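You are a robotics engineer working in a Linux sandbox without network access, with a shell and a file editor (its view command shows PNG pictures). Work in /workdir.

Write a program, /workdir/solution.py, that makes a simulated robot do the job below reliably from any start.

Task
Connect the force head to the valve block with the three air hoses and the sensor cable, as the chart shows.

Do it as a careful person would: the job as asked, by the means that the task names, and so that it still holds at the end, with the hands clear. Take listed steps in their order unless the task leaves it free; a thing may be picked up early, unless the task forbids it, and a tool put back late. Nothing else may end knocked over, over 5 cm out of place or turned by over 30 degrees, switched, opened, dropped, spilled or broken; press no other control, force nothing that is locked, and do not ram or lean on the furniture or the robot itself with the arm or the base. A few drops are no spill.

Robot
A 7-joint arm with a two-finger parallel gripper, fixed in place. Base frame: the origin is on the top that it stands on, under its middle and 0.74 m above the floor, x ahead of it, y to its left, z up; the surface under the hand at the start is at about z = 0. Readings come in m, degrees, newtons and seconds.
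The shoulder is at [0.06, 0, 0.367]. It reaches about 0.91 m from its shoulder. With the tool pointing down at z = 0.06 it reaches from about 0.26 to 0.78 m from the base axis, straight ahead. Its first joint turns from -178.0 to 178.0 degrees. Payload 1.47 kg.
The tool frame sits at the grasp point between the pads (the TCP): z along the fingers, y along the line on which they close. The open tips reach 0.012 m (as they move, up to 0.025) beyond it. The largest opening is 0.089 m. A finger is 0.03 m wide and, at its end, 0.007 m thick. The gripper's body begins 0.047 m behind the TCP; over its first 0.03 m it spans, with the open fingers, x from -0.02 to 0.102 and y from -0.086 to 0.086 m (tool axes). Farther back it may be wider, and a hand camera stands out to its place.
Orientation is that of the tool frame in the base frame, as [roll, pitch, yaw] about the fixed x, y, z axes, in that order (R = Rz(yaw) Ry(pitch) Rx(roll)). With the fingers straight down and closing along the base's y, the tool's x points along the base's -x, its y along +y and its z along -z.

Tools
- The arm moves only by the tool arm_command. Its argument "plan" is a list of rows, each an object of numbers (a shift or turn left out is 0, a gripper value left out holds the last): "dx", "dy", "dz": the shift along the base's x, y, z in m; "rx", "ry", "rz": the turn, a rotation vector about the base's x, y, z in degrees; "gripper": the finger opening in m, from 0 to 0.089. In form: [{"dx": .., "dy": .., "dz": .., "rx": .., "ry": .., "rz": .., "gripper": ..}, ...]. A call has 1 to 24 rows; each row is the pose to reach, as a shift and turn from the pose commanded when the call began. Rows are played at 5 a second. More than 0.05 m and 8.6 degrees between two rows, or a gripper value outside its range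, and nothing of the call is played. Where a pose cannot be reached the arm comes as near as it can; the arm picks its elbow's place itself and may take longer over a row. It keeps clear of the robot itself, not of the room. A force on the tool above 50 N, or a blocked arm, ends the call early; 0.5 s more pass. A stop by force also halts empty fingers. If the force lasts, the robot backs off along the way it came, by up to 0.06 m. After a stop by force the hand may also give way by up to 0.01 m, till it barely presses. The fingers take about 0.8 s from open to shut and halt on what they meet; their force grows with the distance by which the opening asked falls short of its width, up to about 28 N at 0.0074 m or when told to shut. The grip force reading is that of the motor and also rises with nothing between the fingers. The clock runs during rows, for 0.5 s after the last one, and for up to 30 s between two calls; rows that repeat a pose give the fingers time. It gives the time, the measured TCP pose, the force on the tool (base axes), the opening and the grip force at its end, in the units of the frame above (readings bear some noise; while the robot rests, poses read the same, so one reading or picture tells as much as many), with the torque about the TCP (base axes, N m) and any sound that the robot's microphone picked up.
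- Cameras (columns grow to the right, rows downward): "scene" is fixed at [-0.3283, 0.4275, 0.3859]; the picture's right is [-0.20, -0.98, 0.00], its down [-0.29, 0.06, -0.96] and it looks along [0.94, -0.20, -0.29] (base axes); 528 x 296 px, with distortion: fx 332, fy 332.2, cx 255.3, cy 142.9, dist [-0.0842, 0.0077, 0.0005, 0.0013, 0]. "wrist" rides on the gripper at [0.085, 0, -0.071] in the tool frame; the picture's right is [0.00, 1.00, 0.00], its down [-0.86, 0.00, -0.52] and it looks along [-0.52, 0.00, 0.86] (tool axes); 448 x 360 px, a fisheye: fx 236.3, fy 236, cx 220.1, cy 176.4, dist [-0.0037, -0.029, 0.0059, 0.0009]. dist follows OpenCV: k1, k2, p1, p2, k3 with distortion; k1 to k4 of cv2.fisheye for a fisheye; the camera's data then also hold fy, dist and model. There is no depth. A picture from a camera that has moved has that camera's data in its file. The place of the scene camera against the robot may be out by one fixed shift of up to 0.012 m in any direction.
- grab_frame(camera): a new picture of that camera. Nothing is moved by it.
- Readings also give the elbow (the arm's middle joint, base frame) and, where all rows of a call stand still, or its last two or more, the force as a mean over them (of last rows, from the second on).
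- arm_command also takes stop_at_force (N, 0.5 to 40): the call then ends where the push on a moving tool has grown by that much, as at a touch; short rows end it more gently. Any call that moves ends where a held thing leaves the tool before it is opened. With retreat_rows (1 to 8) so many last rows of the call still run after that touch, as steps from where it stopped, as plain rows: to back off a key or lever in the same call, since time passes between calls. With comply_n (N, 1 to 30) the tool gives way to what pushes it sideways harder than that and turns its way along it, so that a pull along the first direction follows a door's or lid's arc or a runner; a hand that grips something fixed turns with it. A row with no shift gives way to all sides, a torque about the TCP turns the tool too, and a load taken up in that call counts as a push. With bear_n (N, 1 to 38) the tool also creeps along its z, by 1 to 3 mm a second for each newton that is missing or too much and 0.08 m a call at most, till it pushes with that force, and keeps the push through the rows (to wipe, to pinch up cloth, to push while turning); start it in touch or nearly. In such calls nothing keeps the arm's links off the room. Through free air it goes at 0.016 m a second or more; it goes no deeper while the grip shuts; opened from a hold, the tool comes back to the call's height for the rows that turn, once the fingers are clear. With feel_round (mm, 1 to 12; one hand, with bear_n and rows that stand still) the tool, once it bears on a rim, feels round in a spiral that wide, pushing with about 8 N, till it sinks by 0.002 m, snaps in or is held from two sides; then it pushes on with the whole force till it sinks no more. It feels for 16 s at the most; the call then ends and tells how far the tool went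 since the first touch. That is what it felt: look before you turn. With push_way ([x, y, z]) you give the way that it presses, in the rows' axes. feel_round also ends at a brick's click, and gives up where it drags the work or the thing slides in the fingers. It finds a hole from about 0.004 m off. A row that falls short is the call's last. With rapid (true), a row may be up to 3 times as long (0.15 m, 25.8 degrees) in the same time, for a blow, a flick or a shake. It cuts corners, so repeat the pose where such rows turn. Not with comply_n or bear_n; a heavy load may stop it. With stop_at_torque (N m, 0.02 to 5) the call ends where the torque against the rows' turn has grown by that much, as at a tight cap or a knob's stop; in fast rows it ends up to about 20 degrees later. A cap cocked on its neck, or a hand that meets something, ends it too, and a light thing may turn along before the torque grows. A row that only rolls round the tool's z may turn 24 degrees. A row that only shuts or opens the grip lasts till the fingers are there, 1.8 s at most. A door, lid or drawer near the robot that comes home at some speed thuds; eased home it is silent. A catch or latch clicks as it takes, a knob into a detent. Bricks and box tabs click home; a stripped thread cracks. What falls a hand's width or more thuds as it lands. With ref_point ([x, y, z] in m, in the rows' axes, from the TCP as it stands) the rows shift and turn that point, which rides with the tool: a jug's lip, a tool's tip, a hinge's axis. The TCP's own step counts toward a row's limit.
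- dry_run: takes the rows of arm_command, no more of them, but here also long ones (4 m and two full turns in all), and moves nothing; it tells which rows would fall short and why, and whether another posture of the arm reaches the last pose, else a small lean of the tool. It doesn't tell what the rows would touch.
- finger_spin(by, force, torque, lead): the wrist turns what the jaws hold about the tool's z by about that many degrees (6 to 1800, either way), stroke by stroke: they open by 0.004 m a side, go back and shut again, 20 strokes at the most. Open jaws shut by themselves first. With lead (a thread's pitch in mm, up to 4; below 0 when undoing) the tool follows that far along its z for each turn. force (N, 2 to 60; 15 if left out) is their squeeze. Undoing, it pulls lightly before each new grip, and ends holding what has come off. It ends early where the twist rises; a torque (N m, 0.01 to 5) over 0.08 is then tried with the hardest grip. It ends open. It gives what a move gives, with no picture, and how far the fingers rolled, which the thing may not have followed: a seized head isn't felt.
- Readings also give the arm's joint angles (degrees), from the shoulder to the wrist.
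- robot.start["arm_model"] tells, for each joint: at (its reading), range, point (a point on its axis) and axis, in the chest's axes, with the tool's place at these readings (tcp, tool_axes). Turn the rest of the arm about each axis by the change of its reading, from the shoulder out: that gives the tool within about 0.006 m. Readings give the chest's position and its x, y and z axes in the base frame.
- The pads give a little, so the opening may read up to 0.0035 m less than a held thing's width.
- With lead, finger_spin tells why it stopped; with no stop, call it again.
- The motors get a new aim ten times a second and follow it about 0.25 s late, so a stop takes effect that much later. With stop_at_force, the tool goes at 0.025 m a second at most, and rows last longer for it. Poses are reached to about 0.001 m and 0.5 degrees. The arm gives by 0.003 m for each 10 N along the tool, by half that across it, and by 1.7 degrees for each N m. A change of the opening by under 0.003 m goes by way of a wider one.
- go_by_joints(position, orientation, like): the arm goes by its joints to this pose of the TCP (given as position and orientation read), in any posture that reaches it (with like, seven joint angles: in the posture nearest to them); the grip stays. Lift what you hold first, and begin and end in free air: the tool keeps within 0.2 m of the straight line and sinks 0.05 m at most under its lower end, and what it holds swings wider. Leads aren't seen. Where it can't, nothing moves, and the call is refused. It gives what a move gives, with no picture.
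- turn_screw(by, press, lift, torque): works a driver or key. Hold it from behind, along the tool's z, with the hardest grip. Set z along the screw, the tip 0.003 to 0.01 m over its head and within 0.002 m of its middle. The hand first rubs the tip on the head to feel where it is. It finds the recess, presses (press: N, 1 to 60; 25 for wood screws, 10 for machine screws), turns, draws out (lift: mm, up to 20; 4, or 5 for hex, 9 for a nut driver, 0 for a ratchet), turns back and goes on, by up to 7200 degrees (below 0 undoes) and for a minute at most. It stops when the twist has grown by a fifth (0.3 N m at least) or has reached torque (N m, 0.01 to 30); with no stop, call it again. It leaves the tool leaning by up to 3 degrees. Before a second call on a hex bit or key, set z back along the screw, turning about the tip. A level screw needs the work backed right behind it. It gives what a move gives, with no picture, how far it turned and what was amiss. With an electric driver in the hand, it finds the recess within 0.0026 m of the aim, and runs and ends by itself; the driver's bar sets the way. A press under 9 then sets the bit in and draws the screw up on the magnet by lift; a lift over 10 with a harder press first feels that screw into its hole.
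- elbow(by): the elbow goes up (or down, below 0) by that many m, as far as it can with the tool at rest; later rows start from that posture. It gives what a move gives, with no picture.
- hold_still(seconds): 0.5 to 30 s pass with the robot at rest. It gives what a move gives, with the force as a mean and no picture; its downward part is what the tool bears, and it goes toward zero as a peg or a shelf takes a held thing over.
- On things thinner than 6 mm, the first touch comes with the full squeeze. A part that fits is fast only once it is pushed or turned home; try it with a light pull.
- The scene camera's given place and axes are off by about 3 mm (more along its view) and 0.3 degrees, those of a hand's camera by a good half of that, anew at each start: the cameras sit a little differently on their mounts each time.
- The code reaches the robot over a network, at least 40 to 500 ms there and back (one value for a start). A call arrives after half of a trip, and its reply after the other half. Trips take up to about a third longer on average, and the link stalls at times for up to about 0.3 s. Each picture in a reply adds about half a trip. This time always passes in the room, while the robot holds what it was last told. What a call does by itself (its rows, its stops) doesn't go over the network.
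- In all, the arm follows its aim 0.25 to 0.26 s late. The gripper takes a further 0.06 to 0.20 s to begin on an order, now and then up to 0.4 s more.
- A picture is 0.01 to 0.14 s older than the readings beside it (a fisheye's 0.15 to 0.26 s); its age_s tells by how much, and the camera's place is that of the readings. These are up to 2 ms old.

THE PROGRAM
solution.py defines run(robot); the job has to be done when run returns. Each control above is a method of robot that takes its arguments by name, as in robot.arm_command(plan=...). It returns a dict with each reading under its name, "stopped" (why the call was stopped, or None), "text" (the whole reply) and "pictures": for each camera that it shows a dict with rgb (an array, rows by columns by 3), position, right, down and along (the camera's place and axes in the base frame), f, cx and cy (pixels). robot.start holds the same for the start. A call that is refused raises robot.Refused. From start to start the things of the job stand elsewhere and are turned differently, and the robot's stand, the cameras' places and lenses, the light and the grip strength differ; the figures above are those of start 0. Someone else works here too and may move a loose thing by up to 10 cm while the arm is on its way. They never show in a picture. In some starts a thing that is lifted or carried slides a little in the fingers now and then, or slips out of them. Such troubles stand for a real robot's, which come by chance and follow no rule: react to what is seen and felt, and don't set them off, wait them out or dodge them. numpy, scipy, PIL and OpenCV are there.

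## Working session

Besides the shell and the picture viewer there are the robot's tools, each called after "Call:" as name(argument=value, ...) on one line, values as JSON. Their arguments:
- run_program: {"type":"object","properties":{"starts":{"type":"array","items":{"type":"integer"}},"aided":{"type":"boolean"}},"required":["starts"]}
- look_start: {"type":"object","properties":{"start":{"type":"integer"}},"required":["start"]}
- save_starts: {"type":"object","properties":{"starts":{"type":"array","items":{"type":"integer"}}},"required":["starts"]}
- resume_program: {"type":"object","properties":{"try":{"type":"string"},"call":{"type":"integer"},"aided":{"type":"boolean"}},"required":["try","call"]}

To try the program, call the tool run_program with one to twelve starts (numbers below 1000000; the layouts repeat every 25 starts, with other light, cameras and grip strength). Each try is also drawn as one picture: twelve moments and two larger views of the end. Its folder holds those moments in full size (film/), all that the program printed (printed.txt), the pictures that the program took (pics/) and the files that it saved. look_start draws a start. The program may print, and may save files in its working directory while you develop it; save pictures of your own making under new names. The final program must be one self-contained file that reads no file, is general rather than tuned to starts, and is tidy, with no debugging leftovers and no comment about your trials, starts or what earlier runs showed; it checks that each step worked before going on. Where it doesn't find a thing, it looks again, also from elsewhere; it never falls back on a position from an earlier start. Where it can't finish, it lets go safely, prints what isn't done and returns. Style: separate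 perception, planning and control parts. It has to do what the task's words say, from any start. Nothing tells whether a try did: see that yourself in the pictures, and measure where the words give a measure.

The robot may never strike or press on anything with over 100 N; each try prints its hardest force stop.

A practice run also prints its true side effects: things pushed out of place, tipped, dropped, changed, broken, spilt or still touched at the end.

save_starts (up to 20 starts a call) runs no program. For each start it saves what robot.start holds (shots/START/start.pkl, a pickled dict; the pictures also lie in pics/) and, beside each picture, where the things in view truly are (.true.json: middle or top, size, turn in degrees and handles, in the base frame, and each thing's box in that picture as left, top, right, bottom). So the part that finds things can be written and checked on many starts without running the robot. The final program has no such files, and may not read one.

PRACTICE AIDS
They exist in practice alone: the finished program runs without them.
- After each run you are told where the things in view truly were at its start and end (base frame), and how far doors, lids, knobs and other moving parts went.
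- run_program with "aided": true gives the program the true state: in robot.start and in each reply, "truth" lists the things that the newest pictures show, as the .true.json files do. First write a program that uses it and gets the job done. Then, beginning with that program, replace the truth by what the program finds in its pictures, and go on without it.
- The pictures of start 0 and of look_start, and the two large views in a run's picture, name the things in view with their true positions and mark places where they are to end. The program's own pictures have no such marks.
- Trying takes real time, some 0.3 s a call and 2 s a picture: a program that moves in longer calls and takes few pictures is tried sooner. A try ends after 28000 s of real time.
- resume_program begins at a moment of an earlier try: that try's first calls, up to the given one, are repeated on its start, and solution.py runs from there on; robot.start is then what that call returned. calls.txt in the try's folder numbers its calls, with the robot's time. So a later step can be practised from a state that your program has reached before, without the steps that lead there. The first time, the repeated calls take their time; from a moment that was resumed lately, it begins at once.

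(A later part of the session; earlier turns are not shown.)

Call:
run_program(starts=[1008,1010,1014,1006,1018,1021,1011,1022,1003,1013,1015,1023])

```text
start 1008: the program ran to its end; ended at 556 s after 266 calls; force stops 0; side effects: none; picture: runs/065_start1008/film.png
truly, at the start (base frame, m): red air hose middle [0.365, 0.435, 0.004]; red coupling middle [0.571, 0.59, 0.007], turned 123.0 degrees; red coupling middle [0.159, 0.28, 0.007], turned 123.0 degrees; blue air hose middle [0.399, 0.383, 0.004]; blue coupling middle [0.613, 0.527, 0.008], turned 42.0 degrees; blue coupling middle [0.187, 0.236, 0.007], turned 115.0 degrees; yellow sensor cable middle [0.415, 0.263, 0.003]; yellow connector middle [0.552, 0.481, 0.013], turned 106.0 degrees; yellow connector middle [0.28, 0.043, 0.007], turned 146.0 degrees; black air hose middle [0.45, 0.296, 0.005]; black coupling middle [0.635, 0.476, 0.007], turned 124.0 degrees; black coupling middle [0.267, 0.115, 0.007], turned 140.0 degrees
truly, at the end (base frame, m): red air hose middle [0.374, 0.294, 0.034]; red coupling middle [0.546, 0.287, 0.055], turned -111.0 degrees; red coupling middle [0.384, 0.126, 0.055], turned 110.0 degrees; blue air hose middle [0.41, 0.295, 0.036]; blue coupling middle [0.605, 0.346, 0.055], turned -111.0 degrees; blue coupling middle [0.355, 0.097, 0.054], turned 117.0 degrees; yellow sensor cable middle [0.424, 0.305, 0.029]; yellow connector middle [0.516, 0.257, 0.055], turned 45.0 degrees; yellow connector middle [0.414, 0.155, 0.055], turned -134.0 degrees; black air hose middle [0.382, 0.263, 0.033]; black coupling middle [0.575, 0.317, 0.055], turned -63.0 degrees; black coupling middle [0.325, 0.067, 0.055], turned 113.0 degrees
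Done: all four leads are connected as the chart shows.

start 1010: the program ran to its end; ended at 773 s after 335 calls; force stops 1, the hardest at 50 N; side effects: none; picture: runs/065_start1010/film.png
truly, at the start (base frame, m): red air hose middle [0.557, 0.308, 0.004]; red coupling middle [0.815, 0.325, 0.007], turned 90.0 degrees; red coupling middle [0.3, 0.292, 0.007], turned 89.0 degrees; blue air hose middle [0.382, 0.239, 0.004]; blue coupling middle [0.639, 0.228, 0.008], turned 174.0 degrees; blue coupling middle [0.124, 0.239, 0.007], turned 85.0 degrees; yellow sensor cable middle [0.552, 0.228, 0.003]; yellow connector middle [0.804, 0.284, 0.007], turned 97.0 degrees; yellow connector middle [0.3, 0.174, 0.007], turned 95.0 degrees; black air hose middle [0.415, 0.131, 0.004]; black coupling middle [0.672, 0.152, 0.007], turned 90.0 degrees; black coupling middle [0.157, 0.11, 0.007], turned 90.0 degrees
truly, at the end (base frame, m): red air hose middle [0.474, 0.243, 0.033]; red coupling middle [0.589, 0.117, 0.055], turned 166.0 degrees; red coupling middle [0.361, 0.117, 0.055], turned 120.0 degrees; blue air hose middle [0.495, 0.218, 0.035]; blue coupling middle [0.672, 0.118, 0.055], turned -179.0 degrees; blue coupling middle [0.319, 0.117, 0.055], turned 178.0 degrees; yellow sensor cable middle [0.485, 0.248, 0.028]; yellow connector middle [0.547, 0.118, 0.055], turned -179.0 degrees; yellow connector middle [0.403, 0.117, 0.055], turned 172.0 degrees; black air hose middle [0.453, 0.217, 0.039]; black coupling middle [0.63, 0.118, 0.055], turned 2.0 degrees; black coupling middle [0.277, 0.117, 0.055], turned -1.0 degrees
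Done: all four leads are connected as the chart shows.

start 1014: the program ran to its end; ended at 639 s after 287 calls; force stops 0; side effects: none; picture: runs/065_start1014/film.png
truly, at the start (base frame, m): red air hose middle [0.398, 0.332, 0.004]; red coupling middle [0.654, 0.37, 0.007], turned 95.0 degrees; red coupling middle [0.143, 0.294, 0.007], turned 94.0 degrees; blue air hose middle [0.353, 0.191, 0.005]; blue coupling middle [0.606, 0.142, 0.008], turned 164.0 degrees; blue coupling middle [0.097, 0.229, 0.007], turned 72.0 degrees; yellow sensor cable middle [0.563, 0.166, 0.003]; yellow connector middle [0.821, 0.182, 0.007], turned 94.0 degrees; yellow connector middle [0.306, 0.147, 0.007], turned 94.0 degrees; black air hose middle [0.556, 0.282, 0.004]; black coupling middle [0.814, 0.277, 0.007], turned 85.0 degrees; black coupling middle [0.298, 0.286, 0.007], turned 85.0 degrees
truly, at the end (base frame, m): red air hose middle [0.475, 0.244, 0.036]; red coupling middle [0.589, 0.117, 0.055], turned 150.0 degrees; red coupling middle [0.361, 0.117, 0.055], turned 57.0 degrees; blue air hose middle [0.495, 0.215, 0.035]; blue coupling middle [0.672, 0.117, 0.055], turned 2.0 degrees; blue coupling middle [0.319, 0.117, 0.055], turned -1.0 degrees; yellow sensor cable middle [0.474, 0.249, 0.03]; yellow connector middle [0.547, 0.117, 0.055], turned -179.0 degrees; yellow connector middle [0.403, 0.117, 0.055], turned -180.0 degrees; black air hose middle [0.454, 0.217, 0.035]; black coupling middle [0.63, 0.117, 0.055], turned 178.0 degrees; black coupling middle [0.277, 0.117, 0.055], turned 67.0 degrees
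Done: all four leads are connected as the chart shows.

start 1006: the program ran to its end; ended at 532 s after 263 calls; force stops 0; side effects: none; picture: runs/065_start1006/film.png
truly, at the start (base frame, m): red air hose middle [0.441, 0.364, 0.004]; red coupling middle [0.698, 0.344, 0.007], turned 82.0 degrees; red coupling middle [0.184, 0.384, 0.007], turned 81.0 degrees; blue air hose middle [0.465, 0.286, 0.004]; blue coupling middle [0.722, 0.304, 0.007], turned 90.0 degrees; blue coupling middle [0.207, 0.268, 0.007], turned 89.0 degrees; yellow sensor cable middle [0.469, 0.145, 0.003]; yellow connector middle [0.726, 0.129, 0.007], turned 85.0 degrees; yellow connector middle [0.211, 0.162, 0.007], turned 85.0 degrees; black air hose middle [0.567, 0.241, 0.004]; black coupling middle [0.821, 0.28, 0.007], turned 95.0 degrees; black coupling middle [0.311, 0.201, 0.007], turned 94.0 degrees
truly, at the end (base frame, m): red air hose middle [0.475, 0.243, 0.034]; red coupling middle [0.589, 0.117, 0.055], turned 123.0 degrees; red coupling middle [0.361, 0.117, 0.055], turned 36.0 degrees; blue air hose middle [0.496, 0.217, 0.036]; blue coupling middle [0.673, 0.117, 0.055], turned 155.0 degrees; blue coupling middle [0.319, 0.117, 0.055], turned 88.0 degrees; yellow sensor cable middle [0.474, 0.249, 0.029]; yellow connector middle [0.547, 0.117, 0.055], turned 179.0 degrees; yellow connector middle [0.403, 0.117, 0.055], turned 83.0 degrees; black air hose middle [0.453, 0.216, 0.032]; black coupling middle [0.63, 0.117, 0.055], turned 178.0 degrees; black coupling middle [0.277, 0.117, 0.055], turned 89.0 degrees
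Done: all four leads are connected as the chart shows.

start 1018: the program ran to its end; ended at 636 s after 296 calls; force stops 0; side effects: none; picture: runs/065_start1018/film.png
truly, at the start (base frame, m): red air hose middle [0.4, 0.282, 0.005]; red coupling middle [0.654, 0.24, 0.008], turned 171.0 degrees; red coupling middle [0.144, 0.318, 0.007], turned 77.0 degrees; blue air hose middle [0.441, 0.333, 0.004]; blue coupling middle [0.698, 0.308, 0.007], turned 81.0 degrees; blue coupling middle [0.184, 0.357, 0.007], turned 80.0 degrees; yellow sensor cable middle [0.581, 0.238, 0.006]; yellow connector middle [0.821, 0.251, 0.007], turned 81.0 degrees; yellow connector middle [0.443, 0.082, 0.012], turned -7.0 degrees; black air hose middle [0.427, 0.185, 0.004]; black coupling middle [0.681, 0.143, 0.007], turned 73.0 degrees; black coupling middle [0.172, 0.229, 0.007], turned 74.0 degrees
truly, at the end (base frame, m): red air hose middle [0.473, 0.242, 0.03]; red coupling middle [0.589, 0.117, 0.055], turned -179.0 degrees; red coupling middle [0.361, 0.117, 0.055], turned 116.0 degrees; blue air hose middle [0.496, 0.218, 0.044]; blue coupling middle [0.673, 0.117, 0.055], turned 128.0 degrees; blue coupling middle [0.319, 0.117, 0.055], turned 48.0 degrees; yellow sensor cable middle [0.47, 0.249, 0.028]; yellow connector middle [0.547, 0.117, 0.055], turned 2.0 degrees; yellow connector middle [0.403, 0.117, 0.055], turned 0.0 degrees; black air hose middle [0.454, 0.217, 0.032]; black coupling middle [0.63, 0.117, 0.055], turned 51.0 degrees; black coupling middle [0.277, 0.118, 0.054], turned 79.0 degrees
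Trouble with the yellow lead's plug on the near block: the fingers came down on something.
Done: all four leads are connected as the chart shows.

start 1021: the program ran to its end; ended at 733 s after 310 calls; force stops 0; side effects: none; picture: runs/065_start1021/film.png
truly, at the start (base frame, m): red air hose middle [0.47, 0.361, 0.004]; red coupling middle [0.728, 0.355, 0.007], turned 85.0 degrees; red coupling middle [0.212, 0.367, 0.007], turned 84.0 degrees; blue air hose middle [0.565, 0.295, 0.004]; blue coupling middle [0.822, 0.281, 0.007], turned 84.0 degrees; blue coupling middle [0.307, 0.307, 0.007], turned 82.0 degrees; yellow sensor cable middle [0.546, 0.161, 0.003]; yellow connector middle [0.803, 0.172, 0.007], turned 89.0 degrees; yellow connector middle [0.288, 0.155, 0.007], turned 91.0 degrees; black air hose middle [0.463, 0.19, 0.005]; black coupling middle [0.716, 0.141, 0.008], turned 165.0 degrees; black coupling middle [0.207, 0.228, 0.007], turned 75.0 degrees
truly, at the end (base frame, m): red air hose middle [0.476, 0.243, 0.034]; red coupling middle [0.589, 0.117, 0.055], turned -162.0 degrees; red coupling middle [0.361, 0.117, 0.055], turned 33.0 degrees; blue air hose middle [0.497, 0.217, 0.038]; blue coupling middle [0.673, 0.117, 0.055], turned 61.0 degrees; blue coupling middle [0.319, 0.117, 0.055], turned 6.0 degrees; yellow sensor cable middle [0.468, 0.247, 0.025]; yellow connector middle [0.547, 0.118, 0.056], turned 63.0 degrees; yellow connector middle [0.403, 0.117, 0.055], turned 0.0 degrees; black air hose middle [0.458, 0.216, 0.029]; black coupling middle [0.631, 0.117, 0.055], turned -100.0 degrees; black coupling middle [0.278, 0.118, 0.055], turned 154.0 degrees
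Trouble with the yellow lead's plug on the far block: the lead caught on something.
Done: all four leads are connected as the chart shows.

start 1011: the program ran to its end; ended at 572 s after 278 calls; force stops 0; side effects: none; picture: runs/065_start1011/film.png
truly, at the start (base frame, m): red air hose middle [0.457, 0.361, 0.005]; red coupling middle [0.626, 0.556, 0.007], turned 132.0 degrees; red coupling middle [0.277, 0.178, 0.007], turned -21.0 degrees; blue air hose middle [0.42, 0.363, 0.004]; blue coupling middle [0.639, 0.499, 0.007], turned 121.0 degrees; blue coupling middle [0.207, 0.219, 0.007], turned 127.0 degrees; yellow sensor cable middle [0.546, 0.305, 0.003]; yellow connector middle [0.729, 0.488, 0.007], turned 133.0 degrees; yellow connector middle [0.364, 0.124, 0.007], turned 133.0 degrees; black air hose middle [0.41, 0.266, 0.006]; black coupling middle [0.54, 0.487, 0.009], turned -115.0 degrees; black coupling middle [0.256, 0.059, 0.007], turned 137.0 degrees
truly, at the end (base frame, m): red air hose middle [0.377, 0.294, 0.027]; red coupling middle [0.546, 0.287, 0.055], turned -119.0 degrees; red coupling middle [0.385, 0.126, 0.055], turned 156.0 degrees; blue air hose middle [0.411, 0.291, 0.032]; blue coupling middle [0.605, 0.346, 0.055], turned -132.0 degrees; blue coupling middle [0.355, 0.097, 0.055], turned 120.0 degrees; yellow sensor cable middle [0.371, 0.299, 0.031]; yellow connector middle [0.516, 0.258, 0.055], turned -135.0 degrees; yellow connector middle [0.414, 0.156, 0.055], turned -168.0 degrees; black air hose middle [0.379, 0.264, 0.042]; black coupling middle [0.575, 0.317, 0.055], turned -135.0 degrees; black coupling middle [0.325, 0.067, 0.054], turned -134.0 degrees
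Done: all four leads are connected as the chart shows.

start 1022: the program ran to its end; ended at 612 s after 264 calls; force stops 0; side effects: none; picture: runs/065_start1022/film.png
truly, at the start (base frame, m): red air hose middle [0.448, 0.357, 0.004]; red coupling middle [0.706, 0.37, 0.007], turned 88.0 degrees; red coupling middle [0.19, 0.342, 0.007], turned 88.0 degrees; blue air hose middle [0.522, 0.311, 0.004]; blue coupling middle [0.779, 0.288, 0.007], turned 80.0 degrees; blue coupling middle [0.265, 0.328, 0.007], turned 82.0 degrees; yellow sensor cable middle [0.513, 0.199, 0.003]; yellow connector middle [0.763, 0.144, 0.007], turned 85.0 degrees; yellow connector middle [0.262, 0.254, 0.007], turned 86.0 degrees; black air hose middle [0.551, 0.204, 0.005]; black coupling middle [0.809, 0.214, 0.007], turned 74.0 degrees; black coupling middle [0.294, 0.194, 0.007], turned 81.0 degrees
truly, at the end (base frame, m): red air hose middle [0.475, 0.241, 0.027]; red coupling middle [0.589, 0.117, 0.055], turned 3.0 degrees; red coupling middle [0.361, 0.117, 0.055], turned 54.0 degrees; blue air hose middle [0.496, 0.218, 0.043]; blue coupling middle [0.673, 0.117, 0.055], turned 171.0 degrees; blue coupling middle [0.319, 0.117, 0.055], turned 58.0 degrees; yellow sensor cable middle [0.478, 0.248, 0.028]; yellow connector middle [0.547, 0.117, 0.055], turned -180.0 degrees; yellow connector middle [0.403, 0.117, 0.055], turned 137.0 degrees; black air hose middle [0.454, 0.219, 0.041]; black coupling middle [0.631, 0.117, 0.055], turned 170.0 degrees; black coupling middle [0.277, 0.117, 0.055], turned 65.0 degrees
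Done: all four leads are connected as the chart shows.

start 1003: the program ran to its end; ended at 582 s after 274 calls; force stops 0; side effects: none; picture: runs/065_start1003/film.png
truly, at the start (base frame, m): red air hose middle [0.41, 0.352, 0.005]; red coupling middle [0.668, 0.355, 0.008], turned 178.0 degrees; red coupling middle [0.152, 0.342, 0.007], turned 87.0 degrees; blue air hose middle [0.516, 0.338, 0.004]; blue coupling middle [0.771, 0.379, 0.007], turned 95.0 degrees; blue coupling middle [0.262, 0.296, 0.007], turned 94.0 degrees; yellow sensor cable middle [0.595, 0.202, 0.003]; yellow connector middle [0.85, 0.239, 0.007], turned 96.0 degrees; yellow connector middle [0.339, 0.166, 0.007], turned 97.0 degrees; black air hose middle [0.564, 0.272, 0.004]; black coupling middle [0.816, 0.325, 0.007], turned 98.0 degrees; black coupling middle [0.311, 0.219, 0.007], turned 98.0 degrees
truly, at the end (base frame, m): red air hose middle [0.474, 0.242, 0.03]; red coupling middle [0.589, 0.117, 0.055], turned 177.0 degrees; red coupling middle [0.361, 0.117, 0.055], turned 126.0 degrees; blue air hose middle [0.497, 0.218, 0.042]; blue coupling middle [0.673, 0.117, 0.055], turned 138.0 degrees; blue coupling middle [0.319, 0.117, 0.055], turned 48.0 degrees; yellow sensor cable middle [0.484, 0.247, 0.026]; yellow connector middle [0.547, 0.117, 0.055], turned -179.0 degrees; yellow connector middle [0.403, 0.117, 0.055], turned 29.0 degrees; black air hose middle [0.453, 0.219, 0.043]; black coupling middle [0.63, 0.117, 0.055], turned 172.0 degrees; black coupling middle [0.277, 0.117, 0.055], turned 63.0 degrees
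Done: all four leads are connected as the chart shows.

start 1013: the program ran to its end; ended at 687 s after 307 calls; force stops 0; side effects: none; picture: runs/065_start1013/film.png
truly, at the start (base frame, m): red air hose middle [0.404, 0.287, 0.006]; red coupling middle [0.655, 0.345, 0.007], turned 84.0 degrees; red coupling middle [0.159, 0.206, 0.008], turned -158.0 degrees; blue air hose middle [0.395, 0.278, 0.005]; blue coupling middle [0.623, 0.372, 0.008], turned -55.0 degrees; blue coupling middle [0.146, 0.292, 0.007], turned 74.0 degrees; yellow sensor cable middle [0.581, 0.151, 0.003]; yellow connector middle [0.836, 0.12, 0.007], turned 86.0 degrees; yellow connector middle [0.326, 0.181, 0.007], turned 88.0 degrees; black air hose middle [0.492, 0.155, 0.005]; black coupling middle [0.745, 0.191, 0.007], turned 114.0 degrees; black coupling middle [0.235, 0.161, 0.007], turned 76.0 degrees
truly, at the end (base frame, m): red air hose middle [0.474, 0.243, 0.033]; red coupling middle [0.589, 0.117, 0.055], turned 169.0 degrees; red coupling middle [0.361, 0.117, 0.055], turned 95.0 degrees; blue air hose middle [0.495, 0.217, 0.047]; blue coupling middle [0.673, 0.117, 0.055], turned -20.0 degrees; blue coupling middle [0.319, 0.117, 0.055], turned 0.0 degrees; yellow sensor cable middle [0.473, 0.249, 0.028]; yellow connector middle [0.547, 0.117, 0.055], turned 166.0 degrees; yellow connector middle [0.403, 0.117, 0.055], turned 97.0 degrees; black air hose middle [0.454, 0.217, 0.033]; black coupling middle [0.63, 0.117, 0.055], turned 165.0 degrees; black coupling middle [0.278, 0.117, 0.055], turned 38.0 degrees
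Done: all four leads are connected as the chart shows.

start 1015: the program ran to its end; ended at 579 s after 259 calls; force stops 0; side effects: none; picture: runs/065_start1015/film.png
truly, at the start (base frame, m): red air hose middle [0.404, 0.309, 0.004]; red coupling middle [0.654, 0.37, 0.007], turned 102.0 degrees; red coupling middle [0.153, 0.248, 0.007], turned 101.0 degrees; blue air hose middle [0.556, 0.263, 0.007]; blue coupling middle [0.806, 0.311, 0.007], turned 79.0 degrees; blue coupling middle [0.32, 0.162, 0.008], turned -151.0 degrees; yellow sensor cable middle [0.58, 0.265, 0.003]; yellow connector middle [0.836, 0.251, 0.007], turned 87.0 degrees; yellow connector middle [0.325, 0.248, 0.007], turned 103.0 degrees; black air hose middle [0.567, 0.219, 0.004]; black coupling middle [0.825, 0.223, 0.007], turned 88.0 degrees; black coupling middle [0.31, 0.23, 0.007], turned 80.0 degrees
truly, at the end (base frame, m): red air hose middle [0.496, 0.233, 0.033]; red coupling middle [0.589, 0.117, 0.055], turned -177.0 degrees; red coupling middle [0.361, 0.117, 0.055], turned 19.0 degrees; blue air hose middle [0.492, 0.219, 0.039]; blue coupling middle [0.672, 0.118, 0.055], turned 2.0 degrees; blue coupling middle [0.319, 0.117, 0.055], turned -1.0 degrees; yellow sensor cable middle [0.493, 0.246, 0.029]; yellow connector middle [0.547, 0.117, 0.055], turned 13.0 degrees; yellow connector middle [0.403, 0.117, 0.055], turned 0.0 degrees; black air hose middle [0.454, 0.216, 0.031]; black coupling middle [0.63, 0.118, 0.055], turned 163.0 degrees; black coupling middle [0.277, 0.117, 0.055], turned 97.0 degrees
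Done: all four leads are connected as the chart shows.

start 1023: the program ran to its end; ended at 519 s after 247 calls; force stops 0; side effects: none; picture: runs/065_start1023/film.png
truly, at the start (base frame, m): red air hose middle [0.403, 0.367, 0.004]; red coupling middle [0.661, 0.365, 0.007], turned 86.0 degrees; red coupling middle [0.145, 0.368, 0.007], turned 85.0 degrees; blue air hose middle [0.547, 0.218, 0.004]; blue coupling middle [0.798, 0.169, 0.007], turned 83.0 degrees; blue coupling middle [0.303, 0.299, 0.007], turned 63.0 degrees; yellow sensor cable middle [0.47, 0.204, 0.003]; yellow connector middle [0.723, 0.154, 0.007], turned 76.0 degrees; yellow connector middle [0.217, 0.255, 0.007], turned 78.0 degrees; black air hose middle [0.581, 0.274, 0.005]; black coupling middle [0.83, 0.301, 0.007], turned 76.0 degrees; black coupling middle [0.368, 0.147, 0.008], turned -132.0 degrees
truly, at the end (base frame, m): red air hose middle [0.467, 0.242, 0.032]; red coupling middle [0.589, 0.117, 0.055], turned -118.0 degrees; red coupling middle [0.361, 0.117, 0.055], turned 96.0 degrees; blue air hose middle [0.497, 0.219, 0.035]; blue coupling middle [0.672, 0.117, 0.055], turned -178.0 degrees; blue coupling middle [0.319, 0.117, 0.055], turned 76.0 degrees; yellow sensor cable middle [0.482, 0.245, 0.031]; yellow connector middle [0.547, 0.117, 0.055], turned 180.0 degrees; yellow connector middle [0.403, 0.117, 0.055], turned 130.0 degrees; black air hose middle [0.462, 0.216, 0.034]; black coupling middle [0.63, 0.117, 0.055], turned -178.0 degrees; black coupling middle [0.278, 0.117, 0.055], turned 53.0 degrees
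Done: all four leads are connected as the chart shows.
```

```bash
cd /workdir && cmp solution.py runs/065_start1010/solution.py && echo "same as tested" && python -c "import solution" && wc -l solution.py && grep -n "LOG\|open(\|pickle\|truth" solution.py; grep -n "#" solution.py | grep -iv "====\|----" | cut -c1-160; cat runs/065_start*/printed.txt | sort | uniq -c
```

```text
same as tested
1951 solution.py
19:# Sizes of the equipment.
26:TABLE_EDGE, TABLE_END = 0.305, 0.6  # in front of the blocks, and along them from their middle
31:# Where each part of a plug ends, measured back from the tip of its nose.
35:# Sizes of the robot.
47:# Geometry
306:# Perception
964:# Planning
971:# How far behind its tip a plug is gripped: by its body, or by its boot to push on the body from behind.
979:# A wide and a tight way for a lead to run from its socket: how far toward the other block, and how far out.
1461:# Control
1464:# What the opening reads on a plug and on a hose, and forces in newtons.
1467:# How far out a plug of each colour may look and be flush with its socket, and how far if it is to count as in.
1823:                # The nose has stuck in the socket's mouth, which has drawn it toward the middle.
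     12 Done: all four leads are connected as the chart shows.
      1 Trouble with the yellow lead's plug on the far block: the lead caught on something.
      1 Trouble with the yellow lead's plug on the near block: the fingers came down on something.
```

View /workdir/runs/065_start1010/film.png

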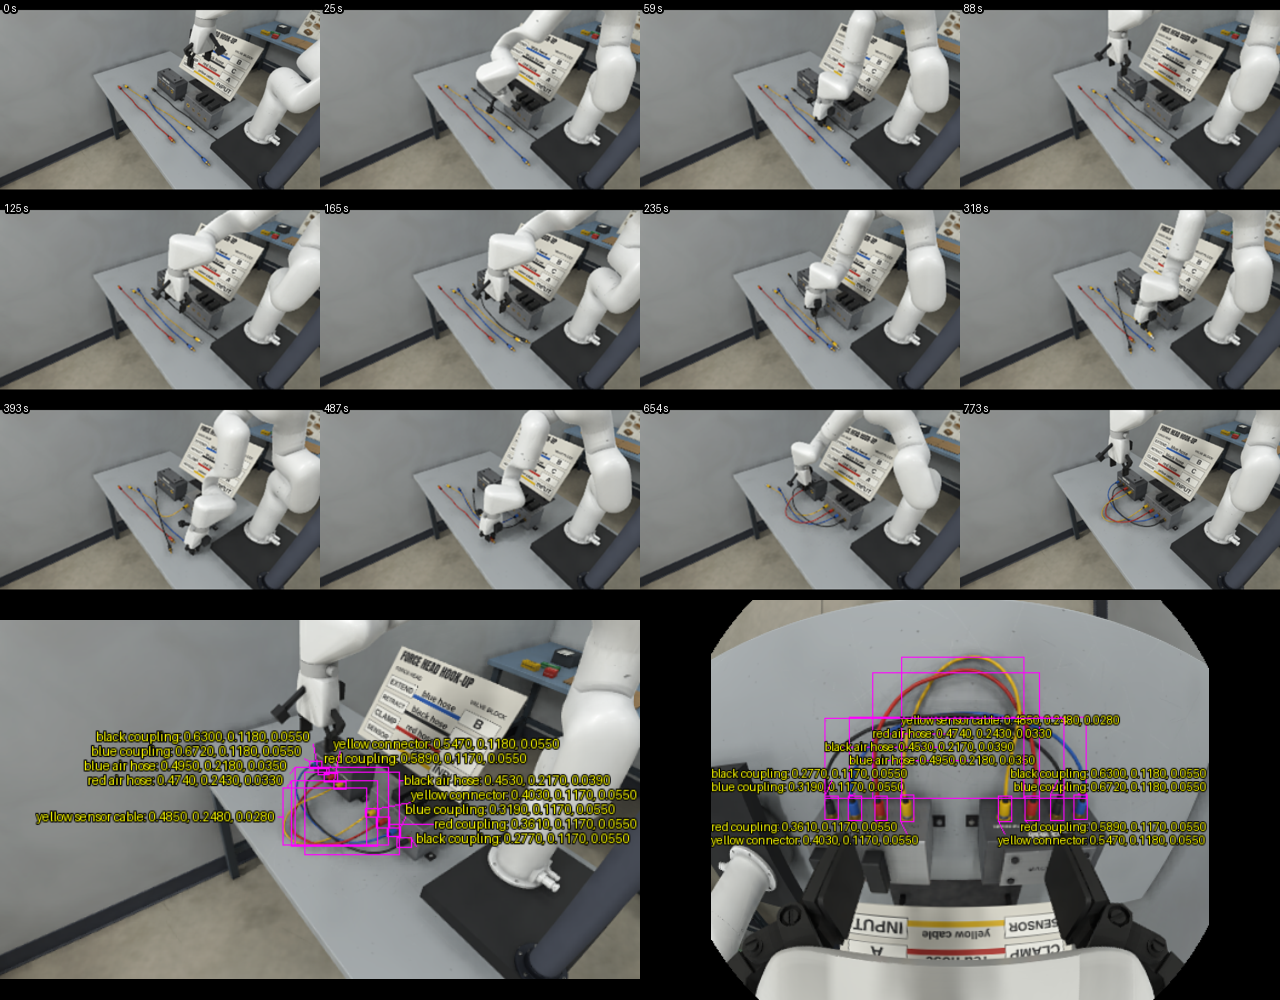

